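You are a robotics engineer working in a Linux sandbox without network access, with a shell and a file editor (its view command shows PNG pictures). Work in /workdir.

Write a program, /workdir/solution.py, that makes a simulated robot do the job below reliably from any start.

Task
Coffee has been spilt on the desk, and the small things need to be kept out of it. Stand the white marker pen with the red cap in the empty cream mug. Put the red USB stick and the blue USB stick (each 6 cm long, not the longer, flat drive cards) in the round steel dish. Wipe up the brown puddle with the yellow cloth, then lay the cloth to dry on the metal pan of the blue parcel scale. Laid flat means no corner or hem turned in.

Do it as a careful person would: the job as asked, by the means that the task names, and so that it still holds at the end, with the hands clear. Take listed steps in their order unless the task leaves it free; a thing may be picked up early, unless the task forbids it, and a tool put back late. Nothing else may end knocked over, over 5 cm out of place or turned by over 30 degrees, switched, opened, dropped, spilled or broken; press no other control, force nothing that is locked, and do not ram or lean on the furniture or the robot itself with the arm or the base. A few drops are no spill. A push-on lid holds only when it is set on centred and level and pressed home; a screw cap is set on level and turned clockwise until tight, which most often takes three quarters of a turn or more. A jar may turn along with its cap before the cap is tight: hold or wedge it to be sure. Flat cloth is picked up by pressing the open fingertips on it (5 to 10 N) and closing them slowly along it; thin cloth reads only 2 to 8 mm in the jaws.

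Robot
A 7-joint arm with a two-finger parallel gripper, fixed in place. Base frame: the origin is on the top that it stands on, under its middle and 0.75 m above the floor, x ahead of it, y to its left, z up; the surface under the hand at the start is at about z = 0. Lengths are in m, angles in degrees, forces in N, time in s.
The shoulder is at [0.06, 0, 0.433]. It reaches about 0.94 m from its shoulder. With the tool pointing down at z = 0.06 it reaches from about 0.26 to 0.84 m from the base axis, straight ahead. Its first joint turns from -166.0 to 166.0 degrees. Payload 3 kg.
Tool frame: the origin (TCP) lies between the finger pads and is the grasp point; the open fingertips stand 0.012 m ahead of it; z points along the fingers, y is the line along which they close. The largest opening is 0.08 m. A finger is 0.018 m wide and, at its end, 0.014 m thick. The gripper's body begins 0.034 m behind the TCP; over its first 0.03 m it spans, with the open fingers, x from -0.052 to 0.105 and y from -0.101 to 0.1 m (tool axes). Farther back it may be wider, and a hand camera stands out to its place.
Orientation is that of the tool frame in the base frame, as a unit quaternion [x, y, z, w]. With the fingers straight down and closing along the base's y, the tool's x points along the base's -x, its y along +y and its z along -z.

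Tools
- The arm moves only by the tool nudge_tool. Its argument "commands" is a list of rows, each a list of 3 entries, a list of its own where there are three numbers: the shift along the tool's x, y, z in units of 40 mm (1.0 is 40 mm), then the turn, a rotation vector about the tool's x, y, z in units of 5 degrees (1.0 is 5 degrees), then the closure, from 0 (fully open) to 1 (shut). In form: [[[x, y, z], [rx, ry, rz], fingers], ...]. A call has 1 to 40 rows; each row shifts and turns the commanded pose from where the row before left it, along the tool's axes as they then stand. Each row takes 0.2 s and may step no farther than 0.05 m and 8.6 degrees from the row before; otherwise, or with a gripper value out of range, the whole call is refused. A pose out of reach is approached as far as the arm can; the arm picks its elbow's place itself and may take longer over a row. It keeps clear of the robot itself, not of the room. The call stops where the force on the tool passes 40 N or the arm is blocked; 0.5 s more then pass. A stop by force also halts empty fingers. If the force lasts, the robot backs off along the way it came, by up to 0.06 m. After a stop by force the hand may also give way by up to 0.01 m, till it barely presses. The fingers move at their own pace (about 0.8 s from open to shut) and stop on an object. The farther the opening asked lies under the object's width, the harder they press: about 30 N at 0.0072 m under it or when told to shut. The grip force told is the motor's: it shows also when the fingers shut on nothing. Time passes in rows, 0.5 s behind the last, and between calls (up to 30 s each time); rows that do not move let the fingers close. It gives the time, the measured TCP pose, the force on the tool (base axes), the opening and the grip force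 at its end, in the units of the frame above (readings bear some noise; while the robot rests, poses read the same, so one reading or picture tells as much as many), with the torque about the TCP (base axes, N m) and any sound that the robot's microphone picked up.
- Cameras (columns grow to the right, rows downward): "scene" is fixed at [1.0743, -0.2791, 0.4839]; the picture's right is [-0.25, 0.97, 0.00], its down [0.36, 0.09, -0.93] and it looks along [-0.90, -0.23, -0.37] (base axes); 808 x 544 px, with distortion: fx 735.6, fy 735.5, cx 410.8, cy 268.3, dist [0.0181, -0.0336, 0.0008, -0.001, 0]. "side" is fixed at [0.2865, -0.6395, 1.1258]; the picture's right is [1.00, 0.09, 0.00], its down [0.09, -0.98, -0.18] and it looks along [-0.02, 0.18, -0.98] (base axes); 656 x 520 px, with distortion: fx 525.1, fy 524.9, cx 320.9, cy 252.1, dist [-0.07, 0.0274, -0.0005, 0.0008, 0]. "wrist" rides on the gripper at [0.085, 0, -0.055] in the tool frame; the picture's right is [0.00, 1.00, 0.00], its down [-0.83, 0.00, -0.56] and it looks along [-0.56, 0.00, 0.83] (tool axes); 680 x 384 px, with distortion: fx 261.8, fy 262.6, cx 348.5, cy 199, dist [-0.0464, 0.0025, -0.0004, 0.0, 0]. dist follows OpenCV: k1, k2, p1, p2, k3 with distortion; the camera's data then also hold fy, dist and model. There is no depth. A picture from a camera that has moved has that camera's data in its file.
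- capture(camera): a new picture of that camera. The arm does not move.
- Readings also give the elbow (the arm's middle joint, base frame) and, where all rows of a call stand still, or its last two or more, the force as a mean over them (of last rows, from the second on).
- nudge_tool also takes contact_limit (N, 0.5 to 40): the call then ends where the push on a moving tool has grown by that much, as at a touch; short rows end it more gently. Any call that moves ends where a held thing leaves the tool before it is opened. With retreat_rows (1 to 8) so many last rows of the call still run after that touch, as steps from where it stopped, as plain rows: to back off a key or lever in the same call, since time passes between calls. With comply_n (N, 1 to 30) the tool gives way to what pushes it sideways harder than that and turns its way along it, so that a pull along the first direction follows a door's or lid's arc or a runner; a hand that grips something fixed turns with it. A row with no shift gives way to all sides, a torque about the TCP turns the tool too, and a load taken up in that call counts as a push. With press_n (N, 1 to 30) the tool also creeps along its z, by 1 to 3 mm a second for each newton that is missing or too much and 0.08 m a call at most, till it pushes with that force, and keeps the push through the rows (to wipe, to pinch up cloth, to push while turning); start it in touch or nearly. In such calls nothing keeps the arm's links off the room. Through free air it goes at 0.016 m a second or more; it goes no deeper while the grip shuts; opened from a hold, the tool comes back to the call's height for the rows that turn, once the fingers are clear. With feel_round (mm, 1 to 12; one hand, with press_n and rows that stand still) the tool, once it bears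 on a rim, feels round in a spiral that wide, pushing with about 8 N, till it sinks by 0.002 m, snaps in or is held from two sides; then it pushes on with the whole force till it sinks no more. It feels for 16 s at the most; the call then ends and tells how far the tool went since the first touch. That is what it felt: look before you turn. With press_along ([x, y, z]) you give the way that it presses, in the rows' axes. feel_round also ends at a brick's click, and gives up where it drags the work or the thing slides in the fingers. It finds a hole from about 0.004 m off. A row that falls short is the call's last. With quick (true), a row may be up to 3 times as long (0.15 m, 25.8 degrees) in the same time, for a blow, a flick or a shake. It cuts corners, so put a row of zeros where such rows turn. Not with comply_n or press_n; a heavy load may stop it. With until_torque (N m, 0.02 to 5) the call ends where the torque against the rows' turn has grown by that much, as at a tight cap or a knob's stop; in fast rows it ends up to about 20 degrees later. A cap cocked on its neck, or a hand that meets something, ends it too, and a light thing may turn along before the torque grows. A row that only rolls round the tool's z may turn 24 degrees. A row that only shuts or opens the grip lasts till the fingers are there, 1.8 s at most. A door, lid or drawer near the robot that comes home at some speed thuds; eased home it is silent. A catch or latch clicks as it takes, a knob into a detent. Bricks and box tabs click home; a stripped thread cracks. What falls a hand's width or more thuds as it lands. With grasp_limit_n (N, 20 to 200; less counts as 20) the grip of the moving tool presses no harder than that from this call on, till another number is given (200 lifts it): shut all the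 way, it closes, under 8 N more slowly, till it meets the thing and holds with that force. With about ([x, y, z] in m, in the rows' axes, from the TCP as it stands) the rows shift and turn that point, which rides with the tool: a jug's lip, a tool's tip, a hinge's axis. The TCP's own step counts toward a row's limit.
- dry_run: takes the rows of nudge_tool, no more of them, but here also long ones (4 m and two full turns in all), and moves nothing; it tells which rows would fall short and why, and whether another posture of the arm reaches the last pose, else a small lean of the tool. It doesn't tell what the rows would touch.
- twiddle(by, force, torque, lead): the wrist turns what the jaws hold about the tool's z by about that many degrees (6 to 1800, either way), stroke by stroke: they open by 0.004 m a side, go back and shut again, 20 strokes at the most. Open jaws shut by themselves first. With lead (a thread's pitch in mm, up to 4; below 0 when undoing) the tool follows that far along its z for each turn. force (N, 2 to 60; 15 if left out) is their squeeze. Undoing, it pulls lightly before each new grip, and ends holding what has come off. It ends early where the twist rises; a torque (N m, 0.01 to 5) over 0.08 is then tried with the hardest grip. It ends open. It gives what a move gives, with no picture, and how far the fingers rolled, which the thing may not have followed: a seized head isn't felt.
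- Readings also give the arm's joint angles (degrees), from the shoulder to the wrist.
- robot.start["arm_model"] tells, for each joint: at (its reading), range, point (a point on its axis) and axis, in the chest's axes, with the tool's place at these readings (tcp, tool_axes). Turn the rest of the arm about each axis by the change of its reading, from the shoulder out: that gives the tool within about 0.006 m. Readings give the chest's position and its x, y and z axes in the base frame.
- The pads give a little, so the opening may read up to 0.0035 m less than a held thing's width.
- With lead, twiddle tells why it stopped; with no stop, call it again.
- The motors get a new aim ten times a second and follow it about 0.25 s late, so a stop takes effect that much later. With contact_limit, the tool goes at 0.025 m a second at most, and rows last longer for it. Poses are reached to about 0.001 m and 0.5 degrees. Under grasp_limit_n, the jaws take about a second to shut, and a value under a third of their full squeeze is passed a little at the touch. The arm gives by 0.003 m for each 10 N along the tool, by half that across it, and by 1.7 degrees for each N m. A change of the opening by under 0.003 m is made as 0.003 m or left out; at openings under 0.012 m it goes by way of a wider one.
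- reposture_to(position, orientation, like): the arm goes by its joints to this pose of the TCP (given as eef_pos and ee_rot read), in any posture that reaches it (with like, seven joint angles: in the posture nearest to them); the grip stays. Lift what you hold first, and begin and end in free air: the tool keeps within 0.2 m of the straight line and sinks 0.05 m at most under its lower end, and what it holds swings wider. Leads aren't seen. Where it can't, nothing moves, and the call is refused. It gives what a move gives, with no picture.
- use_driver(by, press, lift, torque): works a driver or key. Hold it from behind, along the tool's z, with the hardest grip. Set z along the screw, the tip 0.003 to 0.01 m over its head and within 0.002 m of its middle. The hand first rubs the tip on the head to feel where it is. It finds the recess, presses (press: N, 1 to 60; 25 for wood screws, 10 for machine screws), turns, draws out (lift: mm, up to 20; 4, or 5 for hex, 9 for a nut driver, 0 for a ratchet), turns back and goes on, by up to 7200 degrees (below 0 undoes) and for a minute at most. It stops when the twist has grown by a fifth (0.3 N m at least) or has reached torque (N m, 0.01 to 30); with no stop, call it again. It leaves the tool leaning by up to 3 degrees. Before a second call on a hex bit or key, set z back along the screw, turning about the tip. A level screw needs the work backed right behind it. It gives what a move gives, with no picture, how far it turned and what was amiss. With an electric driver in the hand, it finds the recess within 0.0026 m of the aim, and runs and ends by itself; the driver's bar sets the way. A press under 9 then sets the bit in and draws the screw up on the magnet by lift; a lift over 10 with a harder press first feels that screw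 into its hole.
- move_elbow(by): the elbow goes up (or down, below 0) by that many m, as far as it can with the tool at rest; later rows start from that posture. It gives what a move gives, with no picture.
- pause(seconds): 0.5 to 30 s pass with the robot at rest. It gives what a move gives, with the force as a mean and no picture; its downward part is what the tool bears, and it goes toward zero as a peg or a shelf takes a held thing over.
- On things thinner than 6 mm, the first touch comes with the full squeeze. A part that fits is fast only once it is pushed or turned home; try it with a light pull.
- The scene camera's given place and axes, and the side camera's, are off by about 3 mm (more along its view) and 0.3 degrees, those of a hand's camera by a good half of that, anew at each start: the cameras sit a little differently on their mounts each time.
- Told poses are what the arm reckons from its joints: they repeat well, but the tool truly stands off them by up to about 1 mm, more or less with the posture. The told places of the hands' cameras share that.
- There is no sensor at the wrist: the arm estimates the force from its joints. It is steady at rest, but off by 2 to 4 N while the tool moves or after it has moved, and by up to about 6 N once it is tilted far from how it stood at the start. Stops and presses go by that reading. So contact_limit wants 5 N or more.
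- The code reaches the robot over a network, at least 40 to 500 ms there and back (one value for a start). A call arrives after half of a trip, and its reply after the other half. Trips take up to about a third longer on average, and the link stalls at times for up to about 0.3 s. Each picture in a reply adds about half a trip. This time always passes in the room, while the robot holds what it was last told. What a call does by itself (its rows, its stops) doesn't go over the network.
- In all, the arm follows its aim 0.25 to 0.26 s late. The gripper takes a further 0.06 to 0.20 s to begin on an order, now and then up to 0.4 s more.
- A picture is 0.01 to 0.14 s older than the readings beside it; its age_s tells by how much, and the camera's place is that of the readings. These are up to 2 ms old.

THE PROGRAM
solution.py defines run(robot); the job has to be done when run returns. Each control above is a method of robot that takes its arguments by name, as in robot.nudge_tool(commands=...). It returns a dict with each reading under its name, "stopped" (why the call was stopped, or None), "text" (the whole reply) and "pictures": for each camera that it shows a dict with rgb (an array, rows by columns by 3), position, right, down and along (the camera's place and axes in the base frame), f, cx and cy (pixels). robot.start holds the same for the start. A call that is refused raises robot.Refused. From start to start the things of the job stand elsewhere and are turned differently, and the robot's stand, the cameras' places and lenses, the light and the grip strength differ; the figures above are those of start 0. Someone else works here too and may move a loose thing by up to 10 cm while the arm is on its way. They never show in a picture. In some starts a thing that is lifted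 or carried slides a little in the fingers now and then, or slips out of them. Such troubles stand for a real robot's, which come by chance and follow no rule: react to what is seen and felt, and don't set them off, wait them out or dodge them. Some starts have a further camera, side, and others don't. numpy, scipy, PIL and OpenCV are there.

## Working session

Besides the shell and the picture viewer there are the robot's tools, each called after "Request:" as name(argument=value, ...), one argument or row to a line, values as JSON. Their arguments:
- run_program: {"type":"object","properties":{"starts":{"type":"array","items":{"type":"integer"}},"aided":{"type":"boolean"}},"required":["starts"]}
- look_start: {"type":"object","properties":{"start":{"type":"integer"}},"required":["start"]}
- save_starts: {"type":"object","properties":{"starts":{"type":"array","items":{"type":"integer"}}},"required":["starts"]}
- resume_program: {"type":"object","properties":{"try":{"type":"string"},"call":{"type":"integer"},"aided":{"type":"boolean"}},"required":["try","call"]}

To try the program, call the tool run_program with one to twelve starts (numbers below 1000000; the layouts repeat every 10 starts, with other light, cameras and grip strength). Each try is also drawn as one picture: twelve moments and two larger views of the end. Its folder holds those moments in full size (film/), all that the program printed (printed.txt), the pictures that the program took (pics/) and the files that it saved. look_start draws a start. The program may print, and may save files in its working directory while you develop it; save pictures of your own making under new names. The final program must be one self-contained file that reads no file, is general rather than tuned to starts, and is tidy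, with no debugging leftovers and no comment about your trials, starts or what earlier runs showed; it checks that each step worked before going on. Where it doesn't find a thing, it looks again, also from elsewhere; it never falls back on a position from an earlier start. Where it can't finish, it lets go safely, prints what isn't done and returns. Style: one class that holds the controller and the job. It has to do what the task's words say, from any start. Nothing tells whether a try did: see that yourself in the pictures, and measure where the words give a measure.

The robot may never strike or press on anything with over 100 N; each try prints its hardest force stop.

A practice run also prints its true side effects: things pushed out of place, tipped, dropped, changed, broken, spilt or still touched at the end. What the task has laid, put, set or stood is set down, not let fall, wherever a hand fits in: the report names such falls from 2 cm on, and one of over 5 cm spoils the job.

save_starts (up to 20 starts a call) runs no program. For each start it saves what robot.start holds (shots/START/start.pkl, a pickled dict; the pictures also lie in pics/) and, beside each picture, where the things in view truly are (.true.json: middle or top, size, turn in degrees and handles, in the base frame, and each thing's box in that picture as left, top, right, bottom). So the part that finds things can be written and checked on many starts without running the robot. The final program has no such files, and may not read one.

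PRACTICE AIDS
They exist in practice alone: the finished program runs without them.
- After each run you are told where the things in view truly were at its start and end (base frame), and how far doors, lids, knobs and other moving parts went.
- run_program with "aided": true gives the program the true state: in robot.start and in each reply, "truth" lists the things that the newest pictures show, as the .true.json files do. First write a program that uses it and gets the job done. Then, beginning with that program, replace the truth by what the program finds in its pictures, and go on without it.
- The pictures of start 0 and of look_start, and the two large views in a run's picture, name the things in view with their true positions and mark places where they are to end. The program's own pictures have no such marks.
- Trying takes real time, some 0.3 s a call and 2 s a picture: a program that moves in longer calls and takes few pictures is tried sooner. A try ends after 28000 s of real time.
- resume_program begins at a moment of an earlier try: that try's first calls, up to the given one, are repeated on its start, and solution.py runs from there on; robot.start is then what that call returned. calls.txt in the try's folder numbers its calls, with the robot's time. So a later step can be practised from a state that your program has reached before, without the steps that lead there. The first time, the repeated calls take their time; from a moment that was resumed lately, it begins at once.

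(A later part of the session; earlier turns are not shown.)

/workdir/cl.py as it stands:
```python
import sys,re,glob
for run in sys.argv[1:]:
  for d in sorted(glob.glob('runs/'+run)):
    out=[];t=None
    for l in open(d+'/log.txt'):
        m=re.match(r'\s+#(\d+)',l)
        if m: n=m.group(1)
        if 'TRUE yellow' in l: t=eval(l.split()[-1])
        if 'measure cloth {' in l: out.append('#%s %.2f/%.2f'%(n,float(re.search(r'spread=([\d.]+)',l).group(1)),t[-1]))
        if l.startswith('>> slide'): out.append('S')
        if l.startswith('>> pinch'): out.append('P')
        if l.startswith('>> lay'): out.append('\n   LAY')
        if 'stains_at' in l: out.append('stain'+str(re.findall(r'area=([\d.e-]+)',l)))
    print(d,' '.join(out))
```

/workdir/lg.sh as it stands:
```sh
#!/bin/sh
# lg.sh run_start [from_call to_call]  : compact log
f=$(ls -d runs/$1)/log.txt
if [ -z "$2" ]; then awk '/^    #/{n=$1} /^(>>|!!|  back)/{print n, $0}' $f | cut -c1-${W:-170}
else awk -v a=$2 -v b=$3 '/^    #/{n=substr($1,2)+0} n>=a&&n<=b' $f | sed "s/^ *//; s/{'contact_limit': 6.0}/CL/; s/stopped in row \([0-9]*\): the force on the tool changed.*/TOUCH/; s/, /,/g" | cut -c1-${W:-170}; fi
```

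```bash
cd /workdir && sed -n 1,470p src/d_job.py
```

```text
# ---------------------------------------------------------------------------------- the job

STICKS = {"red stick": is_red, "blue stick": is_blue}
FINDERS = {"mug": find_mug, "dish": find_dish, "pan": find_pan}

# Views of the desk: distance from the shoulder, bearing from the cloth's and heading from that
# bearing (both counted towards the back of the desk), height and pitch.
STATIONS = ((0.36, 0, 0, 0.25, 25), (0.58, 2, 0, 0.24, 15), (0.58, 27, 0, 0.22, 15),
            (0.55, 27, 38, 0.24, -12), (0.38, 32, 15, 0.25, 15))
MORE_STATIONS = ((0.32, 55, 0, 0.25, 25), (0.32, -25, 0, 0.25, 28), (0.5, -14, 40, 0.24, 15),
                 (0.66, 14, 50, 0.2, 10))

SHELF = Record(depth=0.25, underside=0.56)        # head room to leave along a wall
WALL_GAP = 0.02                                   # from the desk's edge to a wall behind it
OVER_ALL = 0.18                                   # a TCP this high clears all that is on the desk
TOUCH = 6.0                                       # N
PINCH_INSET, PINCH_GAP = 0.025, 0.028             # where and how the cloth is picked up
SLIDE_GAP = 0.05                                  # opening of the fingers that slide it
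OVERSHOOT = 0.025                                 # it is laid this much too far, and drawn back
FLAT = 0.91                                       # least spread of a cloth that lies flat


class DeskTidier:
    """Drives the arm and does the job. A step that goes wrong raises RuntimeError."""

    def __init__(self, robot):
        self.robot = robot
        self.readings = robot.start
        self.arm = arm_model(robot.start)
        self.gap = FULL_GAP          # the opening asked of the fingers
        self.held = None             # what is in the fingers
        self.handled = set()         # all that has been in them
        self.chosen = None           # the last pose of the plan being carried out
        self.failed = []             # those of plans that went wrong
        self.bumps = 0               # how often the arm has run into something
        self.mount = None            # one hand picture with the tool's pose, to place the fingers
        self.gains = {}              # white balance of each camera
        self.overview = []           # pictures of the whole desk
        self.toward = None           # the cloth's bearing at the start
        self.middle = None           # of the part of the desk that the job is on
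        self.back = None             # +1 if the back of the desk lies anticlockwise, else -1
        self.edges, self.walls = [], []
        self.things = {}             # where each thing was last seen
        self.dry_side = None         # the heading of the cloth's driest hem
        self.raised = np.zeros((0, 3))
        self.obstacles = None
        self.map_obstacles()

    # ------------------------------------------------------------------------------ moving

    @property
    def pose(self):
        return (np.array(self.readings["eef_pos"]),
                Rotation.from_quat(self.readings["ee_rot"]).as_matrix())

    def rows(self, poses, stride, turn):
        """The rows that take the tool through these poses."""
        rows, last = [], self.pose
        for pose in along(self.arm, [last, *poses], stride, turn):
            twist = Rotation.from_matrix(last[1].T @ pose[1]).as_rotvec(degrees=True)
            rows.append([(last[1].T @ (pose[0] - last[0]) / 0.04).tolist(), (twist / 5).tolist(),
                         1 - self.gap / FULL_GAP])
            last = pose
        return rows

    def send(self, rows, **options):
        """Run rows; tell whether they ended at the touch that contact_limit asks for."""
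        for part in (rows[first:first + 40] for first in range(0, len(rows), 40)):
            self.readings = self.robot.nudge_tool(commands=part, **options)
            stop = self.readings["stopped"]
            if stop and "as much as was asked" in stop:
                return True
            if stop and "left the tool" in stop:
                self.lose()
            if stop:
                self.back_off(part[:int((re.findall(r"row (\d+)", stop) or [1])[0])])
                raise RuntimeError("the arm ran into something")
        return False

    def back_off(self, rows):
        """Undo the last of the rows that ended in a bump."""
        self.bumps += 1
        self.readings = self.robot.nudge_tool(commands=[
            [[-x for x in shift], [-x for x in turn], grip] for shift, turn, grip in rows[:-3:-1]])

    def move(self, *poses, stride=0.04, turn=8.0, **options):
        return self.send(self.rows(poses, stride, turn), **options)

    def travel(self, goal, stride=0.04):
        """Go to a pose over whatever stands in between."""
        self.move(*self.route(self.pose, goal, self.body()), stride=stride)
        if not alike(self.pose, goal, 0.003, 2):
            self.move(goal)
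        if not alike(self.pose, goal, 0.008, 4):
            raise RuntimeError("the arm fell short of its goal")
        self.check_hold()

    def lower(self, goal, expected=0.0):
        """Feel the way to a pose and tell how far short of it a touch stopped the tool.

        The force reading is rough, so a touch earlier than expected has to be felt twice.
        """
        short = np.inf
        for _ in range(6):
            if not self.move(goal, stride=0.004, contact_limit=TOUCH):
                return 0.0
            before, short = short, self.pose[0][2] - goal[0][2]
            if short < expected + 0.002 or before - short < 0.003:
                break
        return short

    def set_gap(self, gap, rows=1, **options):
        openings = np.linspace(min(self.readings["finger_gap"], FULL_GAP), gap, rows + 1)[1:]
        self.gap = gap
        self.send([[[0, 0, 0], [0, 0, 0], float(np.clip(1 - opening / FULL_GAP, 0, 1))]
                   for opening in openings], **options)

    def rise(self, z=OVER_ALL):
        position, rotation = self.pose
        if position[2] < z - 0.005:
            self.move((at_height(position, z), rotation), stride=0.03)

    def raise_elbow(self):
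        """The elbow sags sideways as the hand turns; right it where there is room overhead."""
        outward = bearing(self.arm, self.pose[0])
        sag = abs((self.readings["elbow"] - self.arm.shoulder) @ unit(outward + 90))
        free = all(wall.offset - self.pose[0] @ wall.normal > SHELF.depth + 0.05
                   for wall in self.walls)
        if sag > 0.07 and free:
            try:
                self.readings = self.robot.move_elbow(by=0.15)
            except self.robot.Refused:
                return

    # ------------------------------------------------------------------------------ holding

    def take(self, name, width, balls):
        """Note what the shut fingers hold, if their opening fits its width."""
        if not width[0] < self.readings["finger_gap"] < width[1]:
            raise RuntimeError(f"the fingers did not get the {name}")
        self.held = Record(name=name, width=width, balls=balls, origin=self.pose)
        self.handled.add(name)

    def check_hold(self):
        if self.held and self.readings["finger_gap"] < self.held.width[0]:
            self.lose()

    def lose(self):
        name = self.held.name if self.held else "thing"
        if self.held:
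            self.things[name] = Record(centre=at_height(self.pose[0], 0.0))
        self.held = None
        raise RuntimeError(f"the {name} slipped out of the fingers")

    def release(self, by):
        self.held = None
        self.set_gap(min(self.readings["finger_gap"] + by, FULL_GAP), rows=3)

    def let_go(self):
        """Put back whatever is held, and lift the open hand clear."""
        if self.held:
            origin = self.held.origin
            self.rise(0.24 if self.held.name == "marker" else OVER_ALL)
            if self.held.name == "cloth":
                first, *rest = drape(origin, self.held.side)
                self.travel(first, stride=0.025)
                self.move(*rest, stride=0.015)
            else:
                below = self.pose[0][2] - placed(self.held.balls, (self.pose[0], origin[1]))[:, 2]
                self.travel(shifted(origin, (0.03 + below.max()) * UP), stride=0.03)
                self.lower(origin, expected=0.006)
        if self.gap < PINCH_GAP:
            self.release(0.02)
        self.rise()

    # ------------------------------------------------------------------------------ planning

    def map_obstacles(self):
        """Gather all that the arm has to keep clear of."""
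        raised = self.raised.copy()
        if len(raised):
            raised = raised[cKDTree(raised).query_ball_point(raised, 0.02, return_length=True) > 40]
        raised = raised[(raised[:, 0] > STAND.front + 0.015) | (abs(raised[:, 1]) > STAND.side + 0.015)]
        tall = raised[:, 2] > 0.06
        parts = [slab((0, 0), 0, (STAND.back, STAND.front), (-STAND.side, STAND.side), STAND.top)]
        for name, thing in self.things.items():
            near = np.linalg.norm(raised[:, :2] - thing.centre[:2], axis=1)
            if name == "mug":
                parts.append(ring(thing.centre, MUG_RADIUS, MUG_RIM))
                tall &= near > 0.09
            elif name == "standing marker":
                parts.append(ring(thing.centre, 0.012, MUG_FLOOR + MARKER_LENGTH))
            elif name == "dish":
                parts.append(ring(thing.centre, DISH_RADIUS - 0.002, DISH_RIM))
                raised[near < DISH_RADIUS + 0.012, 2] = 0.0
            elif name == "pan":
                half = np.array(PAN_SIZE) / 2
                parts.append(slab(thing.centre, thing.yaw, (-half[0], half[0] + PANEL_DEPTH),
                                  (-half[1], half[1]), PAN_TOP))
        # The tops of tall things are often thin, dark or out of view.
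        raised[tall & (raised[:, 2] > 0), 2] = 0.135
        self.obstacles = cKDTree(columns_under(np.vstack([raised, *parts])))

    def body(self, gap=None, load=None):
        """Balls for the hand and its load, as they are now unless given."""
        if gap is None:
            gap, load = self.readings["finger_gap"], self.held.balls if self.held else None
        return hand_balls(gap) if load is None else np.vstack([hand_balls(gap), load])

    def clearances(self, balls):
        """How far each ball is from the nearest obstacle, wall or shelf."""
        room = self.obstacles.query(balls[:, :3], distance_upper_bound=0.15)[0]
        for wall in self.walls:
            ahead = wall.offset + WALL_GAP - balls[:, :3] @ wall.normal
            shelf = np.hypot(np.maximum(ahead - SHELF.depth, 0),
                             np.maximum(SHELF.underside - balls[:, 2], 0))
            room = np.minimum(room, np.minimum(ahead, shelf))
        return room - balls[:, 3]

    def crowding(self, balls):
        """A cost that is 0 with 3 cm to spare all round, 9 at a graze and steep beyond."""
        lack = np.maximum(0.03 - self.clearances(balls).min(), 0) / 0.01
        return lack ** 2 + 10 * max(lack - 3, 0)

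    def route(self, start, goal, body):
        """The lowest way from one pose to another that keeps the hand and its load clear."""
        def crowding(way):
            poses = along(self.arm, [start, *way], 0.02, 10)
            return self.crowding(np.vstack([placed(body, pose) for pose in poses]))

        ends = max(self.crowding(placed(body, pose)) for pose in (start, goal))
        low = min(start[0][2], goal[0][2])
        tried = []
        for z in [low, *np.arange(low + 0.03, 0.28, 0.03)]:
            way = [(at_height(p, z), r) for p, r in (start, goal) if p[2] < z - 0.004] + [goal]
            tried.append((crowding(way), way))
            if tried[-1][0] <= ends + 0.5:
                break
        return min(tried, key=lambda entry: entry[0])[1]

    def strain(self, state, poses):
        """The cost of taking the arm from a posture through poses; infinite if it cannot."""
        states = [state]
        for pose in along(self.arm, [state.pose, *poses], 0.07, 16):
            states.append(follow(self.arm, states[-1], pose))
            if states[-1] is None:
                return np.inf
        joints = np.array([each.joints for each in states])
        margin = abs(joints[1:, :, None] - self.arm.limits).min()
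        stretch = max(48 - joints[1:, 3].min(), 0)
        return (self.crowding(np.vstack([arm_balls(each) for each in states[1:]]))
                + abs(np.diff(joints, axis=0)).sum() / 400 + max(12 - margin, 0) / 3 + stretch / 4)

    def choose(self, plans):
        """The best plan that the arm can carry out, shunning those like one that has failed.

        A plan has a cost of its own, the poses to go through, and those among them (tight, each
        with the balls that are then at the tool) at which the hand has to fit in.
        """
        waiting, ready, refused = list(plans), [], 0
        for plan in waiting:
            plan.cost += sum(self.crowding(placed(body, pose)) for pose, body in plan.tight)
            plan.cost += sum(2.0 for pose in self.failed if alike(pose, plan.poses[-1], 0.02, 15))
        waiting.sort(key=lambda plan: -plan.cost)
        start = posture(self.arm, np.array(self.readings["joint angles"]))
        while (waiting or ready) and refused < 30:
            if waiting and (not ready or waiting[-1].cost + 0.5 < ready[-1].cost):
                plan = waiting.pop()
                plan.cost += self.strain(start, plan.poses)
                if np.isfinite(plan.cost):
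                    ready = sorted([*ready, plan], key=lambda each: -each.cost)
                continue
            plan = ready.pop()
            if self.in_reach(plan.poses):
                self.chosen = plan.poses[-1]
                return plan
            refused += 1
        raise RuntimeError("the arm cannot get there")

    def in_reach(self, poses):
        rows = self.rows(poses, 0.3, 25)
        if len(rows) > 40:
            rows = self.rows(poses, 0.6, 60)
        try:
            return "fall short" not in self.robot.dry_run(commands=rows)["text"]
        except self.robot.Refused:
            return False

    # ------------------------------------------------------------------------------ looking

    def snap(self, camera="wrist"):
        """A new picture, with its white-balanced image and the mask of its usable pixels."""
        picture = dict(self.robot.capture(camera=camera)["pictures"][camera])
        if camera not in self.gains:
            self.gains[camera] = grey_gains(picture["rgb"])
        picture["image"] = balanced(picture["rgb"], self.gains[camera])
        picture["clear"] = np.ones(picture["rgb"].shape[:2], bool)
        if camera == "wrist":
            self.mount = self.mount or (picture, *self.pose)
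            picture["clear"] = ~finger_mask(*self.mount, self.readings["finger_gap"])
        return picture

    def stereo(self, pose, base):
        """Three pictures, from a pose and from beside and behind it; what stands up is mapped."""
        toward = bearing(self.arm, pose[0])
        pictures = []
        if not self.held:
            self.gap = FULL_GAP
        for shift in (-base * unit(toward), 0 * UP, base * unit(toward - 90 * (self.back or 1))):
            self.move(*self.route(self.pose, shifted(pose, shift), self.body()))
            self.check_hold()
            pictures.append(self.snap())
        self.raise_elbow()
        pictures[:2] = pictures[1::-1]
        self.raised = np.vstack([self.raised, raised_points(pictures)])
        self.map_obstacles()
        return pictures

    def get_bearings(self):
        """Without leaving the place, see in which direction the cloth lies."""
        grid = square(self.arm.shoulder, 0.85, 0.004)
        position = self.pose[0]
        pictures = [self.snap("scene"), self.snap()]
        self.toward = bearing(self.arm, position)
        for turn in (0, 60, -60):
            if turn:
                self.move((position, hand(self.toward + turn)))
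                pictures.append(self.snap())
            seen = [find_cloth([picture], grid, colour=is_lemon) for picture in pictures]
            if any(seen):
                cloth = min(filter(None, seen), key=lambda each: each.misfit)
                self.toward = bearing(self.arm, cloth.centre)
                break
        self.middle = self.arm.shoulder + 0.4 * unit(self.toward)
        return pictures

    def survey(self, stations=STATIONS):
        """Look the desk over, and note its edges and the large things on it."""
        first = [] if self.walls else self.get_bearings()
        self.rise()
        pictures = []
        for reach, swing, turn, z, pitch in stations:
            plans = []
            for less, down in product((0, 8, 16), (0, 0.03)):
                toward = self.toward + (swing - less) * (self.back or 0)
                pose = (at_height(self.arm.shoulder, z - down) + reach * unit(toward),
                        hand(toward + turn * (self.back or 0), pitch))
                plans.append(Record(cost=less / 2 + 60 * down, poses=[pose],
                                    tight=[(pose, self.body())]))
            pictures += self.stereo(self.choose(plans).poses[-1], 0.05)[1:]
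            self.overview = pictures
            if self.back is None:
                self.find_back(pictures + first)
            if first:
                self.find_walls(pictures + first)
        for name in ("mug", "dish", "pan"):
            thing = self.measure(name, pictures, square(self.middle, 0.7, 0.0025))
            if thing and not self.is_known(name, thing):
                self.note(name, thing)

    def find_back(self, pictures):
        """See to which side of the first view the greater part of the desk lies."""
        grid = square(self.middle, 0.6, 0.005)
        beige, count = colour_share(pictures, is_beige, grid, 0.0)
        desk = np.where(count > 0, 0.5 - beige, 0.0)
        self.back = max((-1, 1), key=lambda side: sample(desk, grid, slab(
            self.middle, self.toward, (-0.1, 0.25), (0.1 * side, 0.45 * side), 0.0)).sum())

    def find_walls(self, pictures):
        """Take there to be a wall behind the back edge of the desk."""
        self.edges = desk_edges(pictures, square(self.middle, 0.8, 0.003))
        rear = unit(self.toward + 90 * self.back)
        self.walls = [edge for edge in self.edges if edge.normal @ rear > 0.7]

    def overhang(self, points):
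        """The share of points that lie beyond the desk."""
        return sum((np.asarray(points) @ edge.normal > edge.offset).mean() for edge in self.edges)

    def is_known(self, name, thing):
        return name in self.things and apart(self.things[name].centre, thing.centre) < 0.012

    def note(self, name, thing):
        """Record where a thing is; if it has moved, forget what was mapped at its old place."""
        old = self.things.get(name)
        extent = {"mug": 0.085, "dish": 0.085, "pan": 0.15}.get(name)
        if old and extent and apart(old.centre, thing.centre) > 0.015:
            stale = np.linalg.norm(self.raised[:, :2] - old.centre[:2], axis=1) < extent
            self.raised = self.raised[~stale]
        self.things[name] = thing
        self.map_obstacles()

    def look_at(self, point, distance=0.25, slant=12):
        """Stereo pictures of a place, seen about that many degrees off the vertical."""
        self.rise(OVER_ALL - 0.05)
        plans = []
        for turn in (0, -35, 35, 70, -70, 120):
            for pitch, off in ((20, 4), (12, 12), (5, 22), (-5, 34)):
                yaw = bearing(self.arm, point) + turn
                rotation = hand(yaw, pitch)
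                lens = rotation @ self.mount[2].T @ (self.mount[0]["position"] - self.mount[1])
                height = max(distance, OVER_ALL + lens[2] - point[2])
                eye = point + height * (UP - np.tan(np.radians(off)) * unit(yaw))
                pose = (eye - lens, rotation)
                behind = shifted(pose, -0.04 * unit(bearing(self.arm, pose[0])))
                plans.append(Record(cost=abs(turn) / 50 + abs(off - slant) / 12,
                                    poses=[behind, pose], tight=[(pose, self.body())]))
        pictures = self.stereo(self.choose(plans).poses[-1], 0.04)
        for name in ("mug", "dish"):
            thing = FINDERS[name](pictures, square(point, 0.25, 0.002))
            if thing and thing.score > 0.5 and not self.is_known(name, thing):
                self.note(name, thing)
        return pictures

    def sightings(self, name, picture, grid, lift=0.0):
        """The marker or a stick in one picture, taken to lie that far above the desk."""
        if name == "marker":
            return find_markers(picture, grid, lift + MARKER_RADIUS)
        return find_sticks(picture, STICKS[name], grid, lift + STICK_HEIGHT / 2)

    def measure(self, name, pictures, grid):
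        """A thing as the pictures show it, or None."""
        if name in FINDERS:
            return FINDERS[name](pictures, grid)
        if name == "cloth":
            cloth = find_cloth(pictures, grid)
            if cloth and self.on_pan(cloth.centre):
                return find_cloth(pictures, grid, PAN_TOP + CLOTH_THICK)
            return cloth
        best = None
        for lift in (0.0, DISH_FLOOR, PANEL_TOP, PAN_TOP, DISH_RIM):
            seen = [self.sightings(name, picture, grid, lift) for picture in pictures]
            for one, other in combinations(seen, 2):
                for a, b in ((a, b) for a in one for b in other if a.whole and b.whole):
                    slip = apart(a.centre, b.centre)
                    misfit = 3 * slip + (a.misfit + b.misfit) / 2 + 0.15 * lift
                    if slip < 0.004 and (best is None or misfit < best.misfit):
                        best = Record(centre=(a.centre + b.centre) / 2, yaw=a.yaw, lift=lift,
                                      misfit=misfit)
        return best if best and best.misfit < (0.03 if name == "marker" else 0.016) else None

    def on_pan(self, point):
        pan = self.things.get("pan")
        return pan is not None and all(abs((point - pan.centre) @ unit(pan.yaw + turn)) < size / 2
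                                       for turn, size in zip((0, 90), PAN_SIZE))

    def guesses(self, name):
        """Places where the pictures of the whole desk suggest that a thing is."""
        grid = square(self.middle, 0.6, 0.002)
        if name != "marker" and name not in STICKS:
            found = [self.measure(name, self.overview, grid)]
        else:
            found = agree([thing for picture in self.overview
                           for thing in self.sightings(name, picture, grid)])
            if name == "marker":
                found += agree([cap for picture in self.overview
                                for cap in find_sticks(picture, is_red, grid)])
            # A patch of colour on a tall thing is not something that lies on the desk.
            found.sort(key=lambda thing: self.obstacles.query(at_height(thing.centre, 0.12))[0] < 0.024)
        return [thing.centre for thing in found
                if thing and apart(thing.centre, self.arm.shoulder) < 0.9][:3]

    def places_to_look(self, name):
        if name in self.things:
            yield self.things[name].centre
        else:
            yield from self.guesses(name)
        for stations in (STATIONS, MORE_STATIONS):
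            self.survey(stations)
            yield from self.guesses(name)
```

```bash
cd /workdir && sed -n 470,880p src/d_job.py
```

```text
            yield from self.guesses(name)

    def locate(self, name):
        """Find a thing and measure it from close by."""
        for place in self.places_to_look(name):
            for _ in range(3):
                pictures = self.look_at(place, 0.2 if name == "mug" else 0.25)
                thing = self.measure(name, pictures, square(place, 0.24, 0.0012))
                if thing is None:
                    self.failed.append(self.chosen)
                    break
                self.note(name, thing)
                if apart(thing.centre, place) < (0.015 if name == "mug" else 0.06):
                    return thing
                place = thing.centre
        raise RuntimeError(f"the {name} is nowhere to be seen")

    def recheck(self, name):
        """Look once more at the mug, the dish or the pan; tell how far it is from where it was."""
        before = self.things[name].centre
        picture = self.snap()
        thing = self.measure(name, [picture], square(before, 0.2, 0.0015))
        if thing and self.is_known(name, thing):
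            self.note(name, thing)
            return thing.centre - before, picture
        return None, picture

    # ------------------------------------------------------------------------------ picking up

    def still_there(self, name):
        """Look once more from just above the marker or a stick; tell how far off it lies."""
        thing = self.things[name]
        seen = self.sightings(name, self.snap(), square(thing.centre, 0.1, 0.0007), thing.lift)
        for sighting in seen:
            if (apart(sighting.centre, thing.centre) < 0.01
                    and abs(wrap(sighting.yaw - thing.yaw, 180)) < 8):
                return at_height(sighting.centre - thing.centre, 0.0) * sighting.whole
        self.chosen = None
        raise RuntimeError(f"the {name} is not where it was")

    def pick(self, name, plan):
        """Carry out a grasp and lift the thing a little."""
        self.gap = plan.gap
        self.travel(plan.above)
        if self.lower(plan.near) > 0.004:
            raise RuntimeError(f"the hand met something on its way to the {name}")
        if self.lower(shifted(plan.grasp, self.still_there(name))) > 0.005:
            raise RuntimeError(f"the hand met something on its way to the {name}")
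        self.set_gap(0.0)
        self.take(name, plan.width, plan.load)
        self.move(plan.near, plan.above, stride=0.02)
        self.check_hold()

    # ------------------------------------------------------------------------------ the marker

    def marker_grasps(self, marker):
        """Slanted grasps near either end, from which the marker can be swung upright."""
        for end, reds in ((180, (MARKER_PLUG, MARKER_CAP)), (0, (MARKER_CAP, MARKER_PLUG))):
            outward = unit(marker.yaw + end)
            tip = marker.centre + MARKER_LENGTH / 2 * outward
            for (yaw, pitch, cost), inset in product(
                    ((180, 32, 0.0), (180, 22, 1.5), (180, 14, 4.0), (0, -14, 6.0)), (0.024, 0.03)):
                plan = grasp_plan(tip - (MARKER_LENGTH - inset) * outward, marker.lift,
                                  marker.yaw + end + yaw, pitch, 0.042)
                plan.cost = cost + (end == 0) + (inset > 0.024)
                position, rotation = plan.grasp
                plan.grip = Record(tip=rotation.T @ (tip - position), axis=rotation.T @ outward,
                                   reds=reds)
                plan.width, plan.load = (0.012, 0.026), marker_balls(plan.grip)
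                yield plan

    def marker_stands(self, grip):
        """Ways to stand the held marker in the mug, each with a pose that shows the mug first."""
        mug = self.things["mug"]
        upright = -np.degrees(np.arctan2(grip.axis[0], grip.axis[2]))
        halfway = at_height(mug.centre, (MUG_RIM + MUG_FLOOR) / 2)
        for lean, yaw, side in product((8, 15), range(0, 360, 20), (-90, 90)):
            rotation = hand(yaw, upright - lean * np.sign(upright))
            down = rotation @ grip.axis
            foot = halfway + down * (MUG_FLOOR - halfway[2]) / down[2]
            stand = (foot - rotation @ grip.tip, rotation)
            over = (at_height(mug.centre, MUG_RIM + 0.025) - rotation @ grip.tip, rotation)
            retreat = np.interp(upright, (-75, -20), (0.15, 0.0))
            peek = shifted(over, 0.055 * unit(yaw + side) - retreat * unit(yaw))
            away = shifted(stand, 0.02 * UP - 0.06 * rotation[:, 2])
            yield Record(cost=lean / 10, peek=peek, over=over, stand=stand, away=away,
                         poses=[peek, over, stand, away],
                         tight=[(peek, self.body()), (stand, hand_balls(0.04)[4:])])

    def bring_marker(self, grip):
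        """Carry the marker to the mug, allowing for either of them having moved on the way."""
        for _ in range(4):
            self.held.balls = marker_balls(grip)
            plan = self.choose(self.marker_stands(grip))
            self.travel(plan.peek, stride=0.03)
            shift, picture = self.recheck("mug")
            now = marker_in_hand(picture, self.pose, grip)
            if np.linalg.norm(now.tip - grip.tip) > 0.012:
                grip = now
            elif shift is not None:
                return [shifted(pose, shift / 2) for pose in (plan.over, plan.stand, plan.away)]
            if shift is None:
                self.failed.append(self.chosen)
                self.locate("mug")
        raise RuntimeError("the marker could not be lined up with the mug")

    def stand_marker(self):
        if "marker" in self.handled and self.marker_in_mug():
            return
        self.locate("mug")
        grasp = self.choose(self.marker_grasps(self.locate("marker")))
        self.pick("marker", grasp)
        for _ in range(3):
            over, stand, away = self.bring_marker(grasp.grip)
            self.travel(over, stride=0.03)
            short = self.lower(shifted(stand, -0.014 * UP), expected=0.022)
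            if short < 0.045 and mug_in_view(self.snap(), self.things["mug"].centre):
                break
            self.failed.append(self.chosen)
            self.move(shifted(over, 0.01 * UP), stride=0.02)
        else:
            raise RuntimeError("the marker did not go into the mug")
        self.move(shifted(self.pose, 0.002 * UP))
        self.release(0.022)
        self.move(away, stride=0.012)
        self.rise(0.2)
        if not self.marker_in_mug():
            raise RuntimeError("the marker is not in the mug")

    def marker_in_mug(self):
        pictures = self.look_at(self.things["mug"].centre, 0.2)
        top = common_patch(pictures, is_red, self.things["mug"].centre, 0.08,
                           np.arange(0.1, 0.15, 0.008))
        if top:
            self.note("standing marker", top)
        return top is not None

    # ------------------------------------------------------------------------------ the sticks

    def stick_grasps(self, stick):
        """Grasps across the stick; askew or end to end where the hand has no room for those."""
        ways = ((0, 0.036, 0), (-18, 0.042, 2), (18, 0.042, 2), (-34, 0.05, 6), (34, 0.05, 6),
                (90, FULL_GAP, 20))
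        for (skew, gap, cost), pitch, half in product(ways, (0, -12, 12, 24), (0, 180)):
            yaw = stick.yaw + skew + half
            plan = grasp_plan(stick.centre, stick.lift, yaw, pitch, gap)
            plan.cost = cost + (pitch / 12) ** 2
            plan.width = (0.04, 0.064) if skew == 90 else (0.005, 0.026)
            lengthwise = plan.grasp[1].T @ unit(yaw - 90 * (skew == 90))
            plan.load = np.array([np.r_[out * (STICK_REACH - 0.009) * lengthwise + 0.008 * UP, 0.009]
                                  for out in np.linspace(-1, 1, 5)])
            yield plan

    def stick_rests(self, grasp):
        """Ways to lay the held stick to one side of the dish, clear of one that is there."""
        dish = self.things["dish"]
        others = [slab(thing.centre, thing.yaw, (-STICK_REACH, STICK_REACH), (-0.009, 0.009), 0)
                  for name, thing in self.things.items() if name.startswith("stowed")]
        body = self.body(self.readings["finger_gap"] + 0.01, grasp.load)
        for yaw, pitch, side in product(range(0, 360, 15), {0, grasp.pitch / 2, grasp.pitch},
                                        (-115, -90, -65, 65, 90, 115)):
            rotation = hand(yaw, pitch)
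            stick = placed(grasp.load, (0 * UP, rotation))
            offset = 0.023 * unit(heading(stick[-1] - stick[0]) + side) - stick[2, :3]
            z = DISH_FLOOR + STICK_HEIGHT / 2 + 0.002 - stick[:, 2].min()
            rest = (at_height(dish.centre + offset, z), rotation)
            cost = abs(grasp.pitch - pitch) / 12 + 3 * abs(unit(side)[0])
            if others:
                low = placed(np.vstack([body[[0, 2]], grasp.load]), rest)
                room = cKDTree(np.vstack(others)[:, :2]).query(low[:, :2])[0].min() - 0.009
                cost += max(0.008 - room, 0) / 0.0015
            over = shifted(rest, 0.055 * UP)
            yield Record(cost=cost, rest=rest, over=over, poses=[over, rest], tight=[(rest, body)])

    def stow_stick(self, name):
        if "dish" not in self.things:
            self.locate("dish")
        if name in self.handled and self.stick_in_dish(name):
            return
        grasp = self.choose(self.stick_grasps(self.locate(name)))
        self.pick(name, grasp)
        for leeway in (0.006, 0.006, 0.014, 0.014):
            plan = self.choose(self.stick_rests(grasp))
            self.travel(plan.over, stride=0.03)
            shift, _ = self.recheck("dish")
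            if shift is None:
                self.failed.append(self.chosen)
                self.locate("dish")
                continue
            if self.lower(shifted(plan.rest, shift - 0.008 * UP), expected=0.011) < 0.008 + leeway:
                break
            self.failed.append(self.chosen)
            self.move(plan.over, stride=0.02)
        else:
            raise RuntimeError(f"the {name} did not get down into the dish")
        self.move(shifted(self.pose, 0.001 * UP))
        self.release(0.01)
        self.move(shifted(plan.over, shift), stride=0.02)
        if not self.stick_in_dish(name):
            raise RuntimeError(f"the {name} is not in the dish")

    def stick_in_dish(self, name):
        pictures = self.look_at(self.things["dish"].centre)
        patch = common_patch(pictures, STICKS[name], self.things["dish"].centre, 0.064,
                             [DISH_FLOOR + STICK_HEIGHT])
        if patch is None or patch.area < 300e-6:
            return False
        self.note("stowed " + name, patch)
        return True

    # ------------------------------------------------------------------------------ the cloth

    def slides(self, cloth, centre, goal, turn):
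        """Ways to slide the cloth's centre to a goal and turn it, drawing it by its leading part."""
        lead = heading(goal - centre)
        z = cloth.centre[2] + FINGERTIP
        body = hand_balls(SLIDE_GAP)[4:]
        for ahead, skew, pitch in product((0.05, 0.035, 0.015), range(0, 360, 15), (0, -10, 10)):
            grip = centre + ahead * unit(lead)
            finger = (SLIDE_GAP / 2 + 0.007) * unit(lead + skew + 90)
            if min(depth_inside(cloth, grip + side * finger) for side in (-1, 1)) < 0.014:
                continue
            start = (at_height(grip, z), hand(lead + skew, pitch))
            end = (at_height(goal + ahead * unit(lead + turn), z), hand(lead + skew + turn, pitch))
            above = shifted(start, 0.04 * UP)
            yield Record(cost=1.5 * abs(unit(skew)[1]) + abs(pitch) / 6 + 80 * (0.05 - ahead),
                         above=above, start=start, end=end, poses=[above, start, end],
                         tight=[(start, body), (end, body)])

    def slide_cloth(self, cloth, centre, goal, turn=0.0):
        """Press the open fingertips on the cloth and draw it along."""
        plan = self.choose(self.slides(cloth, centre, goal, turn))
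        self.gap = SLIDE_GAP
        self.travel(plan.above)
        if self.lower(shifted(plan.start, -0.01 * UP), expected=0.014) > 0.024:
            raise RuntimeError("the hand met something on its way to the cloth")
        self.move((at_height(plan.end[0], self.pose[0][2]), plan.end[1]), stride=0.008, turn=3.0,
                  press_n=6)
        self.move(shifted(self.pose, 0.05 * UP), stride=0.02)

    def pinch_cloth(self, cloth):
        """Pick the cloth up by the middle of a hem, the driest if it can, and let it hang.

        side is +1 if the rest of the cloth then trails along the tool's y axis, and else -1.
        """
        plans = []
        for hem, side, pitch in product(cloth.hems, (-1, 1), (0, -8, 8)):
            outward = unit(hem.outward)
            spots = cloth.points - hem.middle[:2]
            beside = spots[abs(spots @ unit(hem.outward + 90)[:2]) < 0.01]
            grip = hem.middle + ((beside @ outward[:2]).max(initial=-0.05) - PINCH_INSET) * outward
            z = PAN_TOP * self.on_pan(grip) + CLOTH_THICK + FINGERTIP
            pinch = (at_height(grip, z), hand(hem.outward + 90 * side, pitch))
            above = shifted(pinch, 0.04 * UP)
            wet = 0 if self.dry_side is None else abs(wrap(hem.outward - self.dry_side))
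            plans.append(Record(cost=wet / 20 + 150 * abs(hem.length - CLOTH_SIDE) + abs(pitch) / 2,
                                pinch=pinch, above=above, side=side, trail=-outward,
                                poses=[above, pinch], tight=[(pinch, hand_balls(PINCH_GAP)[4:])]))
        plan = self.choose(plans)
        self.gap = PINCH_GAP
        self.travel(plan.above)
        self.lower(shifted(plan.pinch, -0.01 * UP), expected=0.014)
        self.set_gap(PINCH_GAP, rows=2, press_n=7)
        self.set_gap(0.0, rows=8, press_n=7)
        self.take("cloth", (0.001, 0.02), np.array([(x, 0, z, 0.025) for x in (-0.05, 0, 0.05)
                                                    for z in (0.05, 0.09, 0.13)]))
        self.held.side = plan.side
        self.move(shifted(plan.pinch, 0.04 * plan.trail + 0.09 * UP),
                  shifted(plan.pinch, 0.07 * plan.trail + 0.18 * UP), stride=0.025)
        self.check_hold()

    def stains_at(self, place, least_area):
        """The brown patches about a place on the desk, and the pictures that show them."""
        pictures = self.look_at(place, slant=22)
        cloth = find_cloth(pictures, square(place, 0.3, 0.002))
        return [stain for stain in find_stains(pictures, square(place, 0.1, 0.001), least_area)
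                if not self.overhang([stain.centre]) and apart(stain.centre, place) < 0.07
                and not (cloth and depth_inside(cloth, stain.centre) > -0.008)]

    def find_puddle(self):
        for stations in (None, STATIONS, MORE_STATIONS):
            if stations:
                self.survey(stations)
            stains = find_stains(self.overview, square(self.middle, 0.6, 0.002), 200e-6)
            stains.sort(key=lambda stain: self.overhang([stain.centre]))
            for stain in stains[:3]:
                close = self.stains_at(stain.centre, 200e-6)
                if close:
                    return close[0]
        raise RuntimeError("the puddle is nowhere to be seen")

    def wipe_puddle(self):
        """Draw the cloth over the puddle and off it again until nothing of it shows."""
        if "puddle" not in self.things:
            self.things["puddle"] = self.find_puddle()
        stain = puddle = self.things["puddle"]
        pan = self.locate("pan")
        for _ in range(4):
            cloth = self.locate("cloth")
            hem = min(cloth.hems, key=lambda each: apart(each.middle, stain.centre))
            turn = wrap(pan.yaw - hem.outward, 90)
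            ahead = unit(hem.outward + turn)
            self.dry_side = heading(-ahead)
            far = ((stain.points - stain.centre[:2]) @ ahead[:2]).max()
            self.slide_cloth(cloth, cloth.centre, stain.centre + (far - 0.05) * ahead, turn)
            cloth = self.locate("cloth")
            near = ((puddle.points - cloth.centre[:2]) @ ahead[:2]).min()
            self.slide_cloth(cloth, cloth.centre,
                             cloth.centre + (near - CLOTH_SIDE / 2 - 0.012) * ahead)
            left = self.stains_at(puddle.centre, 30e-6)
            if not left:
                return
            stain = left[0]
        raise RuntimeError("some of the puddle is left")

    def drapes(self):
        """Ways to lay the hanging cloth on the pan, a little past its middle."""
        pan, side = self.things["pan"], self.held.side
        for turn, pitch, beyond in product((180, 90, -90, 0), (0, -10, 10), (OVERSHOOT, 0.01)):
            lead = pan.yaw + turn
            end = (pan.centre + (0.042 + beyond) * unit(lead) + (FINGERTIP + CLOTH_THICK) * UP,
                   hand(lead + 90 * side, pitch))
            poses = drape(end, side)
            yield Record(cost=3.0 * (turn != 180) + abs(pitch) / 5 + 1.5 * (beyond < OVERSHOOT),
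                         lead=lead, poses=poses,
                         tight=[(pose, hand_balls(PINCH_GAP)[4:]) for pose in poses[2::3]])

    def drape_on_pan(self):
        for last in (False, False, True):
            plan = self.choose(self.drapes())
            self.travel(plan.poses[0], stride=0.025)
            pan = self.things["pan"]
            seen = self.measure("pan", [self.snap()], square(pan.centre, 0.2, 0.0015))
            if last or not seen or self.is_known("pan", seen):
                break
            self.note("pan", seen)
        self.move(*plan.poses[1:], stride=0.015)
        self.check_hold()
        self.release(PINCH_GAP)
        self.move(shifted(self.pose, 0.06 * UP), stride=0.015)
        self.dry_side = plan.lead
        self.things["cloth"] = Record(centre=pan.centre)

    def centre_cloth(self, cloth):
        """Draw the cloth square onto the pan; tell whether it lay so already."""
        pan = self.things["pan"]
        hem = max(cloth.hems, key=lambda each: min(each.length, 0.95 * CLOTH_SIDE)
                  - 0.3 * apart(each.middle, pan.centre))
        centre = hem.middle - CLOTH_SIDE / 2 * unit(hem.outward)
        turn = wrap(pan.yaw - hem.outward, 90)
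        if apart(centre, pan.centre) < 0.007 and abs(turn) < 4:
            return True
        self.slide_cloth(cloth, centre, pan.centre, turn)
        self.things["cloth"] = Record(centre=pan.centre)
        return False

    def lay_cloth(self):
        if "pan" not in self.things:
            self.locate("pan")
        self.pinch_cloth(self.locate("cloth"))
        self.drape_on_pan()
        for _ in range(3):
            cloth = self.locate("cloth")
            if not self.on_pan(cloth.centre) or self.centre_cloth(cloth):
                break
        else:
            cloth = self.locate("cloth")
        if cloth.spread < FLAT or apart(cloth.centre, self.things["pan"].centre) > 0.015:
            self.chosen = None
            raise RuntimeError("the cloth does not lie flat on the pan")

    # ------------------------------------------------------------------------------ the whole

    def attempt(self, step, *arguments):
        """Do a step, beginning it again after each trouble; tell whether it worked."""
        for _ in range(6):
            if self.bumps >= 3:
                break
            try:
                step(*arguments)
                return True
            except (RuntimeError, self.robot.Refused) as trouble:
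                print(f"Trouble: {trouble}.")
            if self.chosen is not None:
                self.failed.append(self.chosen)
            self.recover()
        return False

    def recover(self):
        for _ in range(2):
            try:
                self.let_go()
                return
            except (RuntimeError, self.robot.Refused) as trouble:
                print(f"Trouble in letting go: {trouble}.")

    def run(self):
        steps = [("look the desk over", self.survey),
                 ("stand the marker in the mug", self.stand_marker),
                 ("put the red USB stick in the dish", self.stow_stick, "red stick"),
                 ("put the blue USB stick in the dish", self.stow_stick, "blue stick"),
                 ("wipe up the puddle", self.wipe_puddle),
                 ("lay the cloth flat on the scale", self.lay_cloth)]
        undone = [text for text, *step in steps if not self.attempt(*step)]
        print("Not done: " + "; ".join(undone) + "." if undone else "The job is done.")


def run(robot):
    DeskTidier(robot).run()
```

```bash
cd /workdir && python3 cl.py '008_*' && cat exp/c1.py && ./lg.sh 008_start2
```

```text
runs/008_start0 stain['0.002615'] #226 0.96/1.00 #233 0.97/1.00 S #246 0.95/1.00 #253 0.96/1.00 S stain[] 
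   LAY #273 0.81/1.00 #280 0.97/1.00 P #300 0.65/0.90 S #313 0.72/0.95 S #326 0.71/0.97 S #339 0.71/0.99 
   LAY #346 0.72/0.99 P #366 0.74/0.92 S #379 0.81/0.98 S #392 0.95/1.00 S #405 0.95/1.00
runs/008_start11 
runs/008_start2 stain['0.003185'] #157 0.93/1.00 #164 0.95/1.00 S #177 0.94/1.00 #184 0.95/1.00 S stain[] 
   LAY #204 0.83/1.00 #211 0.95/1.00 P #231 0.53/0.59 S #244 0.54/0.59 S #257 0.47/0.59 S #270 0.48/0.59 
   LAY #277 0.47/0.59 P #303 0.27/0.53 S #316 0.33/0.54 
   LAY #323 0.28/0.54 P #343 0.54/0.58 S #356 0.54/0.59 
   LAY #363 0.54/0.59 P #383 0.50/0.53 S #396 0.56/0.60 S #410 0.56/0.60 
   LAY #417 0.57/0.60 P #437 0.55/0.59 S #450 0.62/0.67 S #463 0.63/0.66 S #476 0.64/0.71 
   LAY #483 0.65/0.71 P #503 0.57/0.64 S #516 0.63/0.77 S #529 0.64/0.77 S #542 0.64/0.78
runs/008_start3 stain['0.00319'] #150 0.97/1.00 #157 0.96/1.00 S #170 0.85/1.00 #177 0.95/1.00 S stain[] 
   LAY #197 0.78/1.00 #204 0.96/1.00 P #224 0.75/0.97 S #237 0.94/1.00
runs/008_start4 stain['0.002978'] #151 0.94/1.00 #158 0.96/1.00 S #171 0.93/1.00 #178 0.93/1.00 S stain[] 
   LAY #198 0.83/1.00 #205 0.95/1.00 P #225 0.74/0.93 S #238 0.89/1.00 S #251 0.96/1.00
runs/008_start5 stain['0.003281'] #150 0.97/1.00 #157 0.99/1.00 S #170 0.93/1.00 #177 0.93/1.00 S stain[] 
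   LAY #197 0.85/1.00 #204 0.98/1.00 P #224 0.43/0.61 S #237 0.43/0.61 
   LAY #244 0.43/0.61 P 
   LAY #258 0.43/0.61 P #279 0.63/1.00 S #292 0.94/1.00 S #305 0.91/1.00 S #318 0.96/1.00
runs/008_start7 stain['0.003412'] #252 0.94/1.00 #259 0.98/1.00 S #272 0.94/1.00 #279 0.97/1.00 S stain[] 
   LAY #299 0.80/1.00 #306 0.99/1.00 P #326 0.71/0.92 S #339 0.72/0.95 S #352 0.72/0.98 S #365 0.75/0.98 
   LAY #372 0.75/0.98 P #392 0.65/0.64 S 
   LAY 
   LAY 
   LAY 
   LAY
runs/008_start9 stain['0.00339'] #254 0.96/1.00 #261 0.98/1.00 S #274 0.97/1.00 #281 0.96/1.00 S stain[] 
   LAY #301 0.79/1.00 #308 0.97/1.00 P #328 0.67/0.72 S #341 0.70/0.75 S #354 0.77/0.80 
   LAY #361 0.77/0.80 P #381 0.76/0.86 S #394 0.79/0.91 S #407 0.96/1.00

def _cl(job, tag, cam='wrist'):
    job.robot.capture(camera=cam)
    for t in job.robot.caps[-1]['truth']:
        if t['name'] == 'yellow microfibre cloth':
            C = np.array(t['own_corners']); H = np.roll(C, -1, 0) - C
            yaw = np.degrees(np.angle(((H[:, 0] + 1j * H[:, 1]) ** 4).sum())) / 4
            _log('RES', tag, 'open', t['lies_open'], 'off', _f(np.array(t['centre']) - [.66, -.312, .032]), 'yaw %.0f' % yaw, 'top', t['top_z'], 'hems', (np.linalg.norm(H, axis=1) * 1000).round().astype(int).tolist())
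            return Record(C=C, centre=np.array(t['centre']), yaw=yaw, open=t['lies_open'])
    if cam == 'wrist': return _cl(job, tag, 'scene')
def _view(job, p, tag):
    job.gap = FULL_GAP
    job.move((np.array([p[0] + 0.01, p[1], 0.2]), hand(0, 10)))
    return _cl(job, tag)
def _slide(job, a, ya, way, z, gap):
    job.gap = gap
    s = (at_height(a, z + 0.016), hand(ya))
    job.move(shifted(s, 0.05 * UP)); job.move(shifted(s, 0.012 * UP), stride=0.02)
    job.lower(shifted(s, -0.01 * UP), expected=0.012)
    zz = job.pose[0][2]
    job.move(*[(at_height(b, zz), hand(yb)) for b, yb in way], stride=0.008, turn=3, press_n=6)
    job.move(shifted(job.pose, 0.05 * UP), stride=0.02)
def _pinch(job, cl, z, ij):
    a, b = cl.C[ij[0]], cl.C[ij[1]]
    o = [k for k in range(4) if k not in ij]; c, d = cl.C[o[0]], cl.C[o[1]]
    lead = heading(d - c) + 90
    if unit(lead) @ (cl.centre - c) < 0: lead += 180
    mid = (a + b) / 2 if cl.open > 0.97 else (c + d) / 2 + 0.152 * unit(lead)
    p = (at_height(mid - 0.025 * unit(lead), z + 0.016), hand(lead + 90))
    job.gap = PINCH_GAP
    job.move((at_height(p[0], 0.17), p[1]), shifted(p, 0.05 * UP)); job.move(shifted(p, 0.012 * UP), stride=0.02)
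    job.lower(shifted(p, -0.01 * UP), expected=0.014)
    job.set_gap(PINCH_GAP, rows=2, press_n=7); job.set_gap(0.0, rows=8, press_n=7)
    job.move(shifted(p, -0.04 * unit(lead) + 0.09 * UP), shifted(p, -0.07 * unit(lead) + (0.19 - z / 2) * UP), stride=0.025)
def _lay(job, over, path):
    end = (np.array([.66, -.312 - 0.042 - over, 0.048]), hand(0))
    poses = [shifted(end, np.array([0, b, u])) for b, u in path]
    job.move(poses[0], stride=0.025)
    job.move(*poses[1:], stride=0.015)
    job.release(PINCH_GAP); job.move(shifted(job.pose, 0.05 * UP), stride=0.015)
def _centre(job, cl, ij):
    o = [k for k in range(4) if k not in ij]; c, d = cl.C[o[0]], cl.C[o[1]]
    yaw = wrap(heading(d - c), 180)
    a = (c + d) / 2 + 0.028 * unit(yaw - 90)
    _slide(job, a, yaw - 60, [(np.array([.66, -.312 + 0.0785 - 0.028, 0]), -60)], 0.032, 0.06)
P0 = [(.165, .15), (.145, .106), (.073, .066), (.005, .044), (0, .03), (0, .006)]
def _main(job):
    job.move((np.array([.45, -.2, .27]), hand(0)))
    cl = _view(job, (.62, -.06), 'start')
    _slide(job, np.array([.65, -.05, 0]), -86, [(np.array([.69, -.085, 0]), -90), (np.array([.775, -.093, 0]), -90)], 0, 0.04)
    cl = _view(job, (.70, -.09), 'wiped')
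    ij = (1, 2)
    for over in (0, 0.03, 0.06, 0, 0.03, 0.06):
        _pinch(job, cl, 0.032 * (cl.centre[2] > 0.02), ij)
        _cl(job, 'hang')
        _lay(job, over, P0)
        cl = _view(job, (.66, -.32), 'laid %.2f' % over)
        _centre(job, cl, ij)
        cl = _view(job, (.66, -.32), '  slid')
 >> survey
#37   back -1 edges [{normal=[707,707,0] offset=0.8054 length=0.4545},{normal=[-707,707,0] offset=0.1547 length=0.396},{normal=[-707,-707,0] offset=-0.09268 length=0.15},
#37 >> stand_marker
#37 >> locate mug
#44 >> locate marker
#51 >> pick marker {grasp=<[210,329,16] y-213 t31> gap=0.042 pitch=32 cost=1.635 grip={tip=[94,0,68] axis=[848,0,530]}}
#58 >> bring_marker {tip=[94,0,68] axis=[848,0,530]}
#78 >> stow_stick red stick
#78 >> locate red stick
#92 >> pick red stick {grasp=<[275,162,15] y-175 t12> gap=0.042 pitch=12 cost=8.197}
#114 >> stow_stick blue stick
#114 >> locate blue stick
#121 >> pick blue stick {grasp=<[549,11,14] y-1 t0> gap=0.036 pitch=0 cost=5.61}
#143 >> wipe_puddle
#150 >> locate pan
#157 >> locate cloth
#164 >> slide_cloth {centre=[426,423,4] yaw=89.67 length=0.1616 area=0.02512 whole=True misfit=0.008027 spread=0.9542} [426,423,4] [540,487,0] -4.548
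#169 >> locate cloth
#184 >> slide_cloth {centre=[538,487,4] yaw=92.3 length=0.1604 area=0.02482 whole=True misfit=0.007252 spread=0.9458} [538,487,4] [460,409,4]
#197 >> lay_cloth
#197 >> locate cloth
#211 >> pinch_cloth {centre=[461,410,4] yaw=84.68 length=0.1612 area=0.02504 whole=True misfit=0.007583 spread=0.9458}
#217 >> drape_on_pan
#223 >> locate cloth
#231 >> slide_cloth {centre=[649,263,36] yaw=124.4 length=0.1355 area=0.01304 whole=True misfit=0.08222 spread=0.5291} [679,286,36] [652,283,32] -2.021
#236 >> locate cloth
#244 >> slide_cloth {centre=[628,260,36] yaw=131.3 length=0.1389 area=0.01328 whole=True misfit=0.07959 spread=0.5389} [653,287,36] [652,283,32] -7.573
#249 >> locate cloth
#257 >> slide_cloth {centre=[625,254,36] yaw=125.8 length=0.1538 area=0.01369 whole=True misfit=0.07029 spread=0.4668} [593,232,36] [652,283,32] 8.909
#262 >> locate cloth
#270 !! lay_cloth RuntimeError('the cloth does not lie flat on the pan')
#270 >> let_go
#270 >> lay_cloth
#270 >> locate cloth
#277 >> pinch_cloth {centre=[682,307,36] yaw=133.7 length=0.1551 area=0.01362 whole=True misfit=0.0702 spread=0.4705}
#283 >> drape_on_pan
#295 >> locate cloth
#303 >> slide_cloth {centre=[639,281,36] yaw=-178.5 length=0.1431 area=0.01208 whole=True misfit=0.08602 spread=0.2659} [639,230,36] [653,285,32] -38.14
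#308 >> locate cloth
#316 !! lay_cloth RuntimeError('the cloth does not lie flat on the pan')
#316 >> let_go
#316 >> lay_cloth
#316 >> locate cloth
#323 >> pinch_cloth {centre=[681,324,36] yaw=144.4 length=0.144 area=0.01234 whole=True misfit=0.08367 spread=0.284}
#329 >> drape_on_pan
#335 >> locate cloth
#343 >> slide_cloth {centre=[660,256,36] yaw=179.6 length=0.1357 area=0.01322 whole=True misfit=0.08001 spread=0.5365} [659,223,36] [653,285,32] -24.17
#348 >> locate cloth
#356 !! lay_cloth RuntimeError('the cloth does not lie flat on the pan')
#356 >> let_go
#356 >> lay_cloth
#356 >> locate cloth
#363 >> pinch_cloth {centre=[666,313,36] yaw=155.7 length=0.1359 area=0.01326 whole=True misfit=0.07954 spread=0.5378}
#369 >> drape_on_pan
#375 >> locate cloth
#383 >> slide_cloth {centre=[698,291,36] yaw=97.16 length=0.1226 area=0.01229 whole=True misfit=0.09068 spread=0.4986} [728,291,36] [653,285,32] -28.83
#388 >> locate cloth
#396 >> slide_cloth {centre=[631,304,36] yaw=62.88 length=0.1374 area=0.01377 whole=True misfit=0.07628 spread=0.5588} [661,288,36] [653,285,32] 0.3351
#402 >> locate cloth
#410 !! lay_cloth RuntimeError('the cloth does not lie flat on the pan')
#410 >> let_go
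#410 >> lay_cloth
#410 >> locate cloth
#417 >> pinch_cloth {centre=[624,301,36] yaw=61.87 length=0.1388 area=0.01415 whole=True misfit=0.07299 spread=0.5739}
#423 >> drape_on_pan
#429 >> locate cloth
#437 >> slide_cloth {centre=[686,297,36] yaw=80.75 length=0.1279 area=0.01355 whole=True misfit=0.07945 spread=0.5497} [714,288,36] [653,285,32] -14.38
#442 >> locate cloth
#450 >> slide_cloth {centre=[643,306,36] yaw=48.35 length=0.1437 area=0.01536 whole=True misfit=0.06467 spread=0.6233} [617,325,36] [653,285,32] 3.013
#455 >> locate cloth
#463 >> slide_cloth {centre=[671,271,36] yaw=64.18 length=0.1482 area=0.01543 whole=True misfit=0.06271 spread=0.6259} [698,260,36] [653,285,32] -4.297
#468 >> locate cloth
#476 !! lay_cloth RuntimeError('the cloth does not lie flat on the pan')
#476 >> let_go
#476 >> lay_cloth
#476 >> locate cloth
#483 >> pinch_cloth {centre=[635,296,36] yaw=49.11 length=0.1482 area=0.01645 whole=True misfit=0.0555 spread=0.645}
#489 >> drape_on_pan
#495 >> locate cloth
#503 >> slide_cloth {centre=[681,295,36] yaw=62.94 length=0.1313 area=0.01408 whole=True misfit=0.07654 spread=0.5713} [706,281,36] [653,285,32] -13.77
#508 >> locate cloth
#516 >> slide_cloth {centre=[648,313,36] yaw=-143.5 length=0.158 area=0.01781 whole=True misfit=0.04395 spread=0.6324} [641,337,36] [653,285,32] 7.087
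#521 >> locate cloth
#529 >> slide_cloth {centre=[655,265,36] yaw=55.17 length=0.1578 area=0.01782 whole=True misfit=0.04428 spread=0.6362} [674,252,36] [653,285,32] -17.82
#534 >> locate cloth
#542 !! lay_cloth RuntimeError('the cloth does not lie flat on the pan')
#542 >> let_go
```

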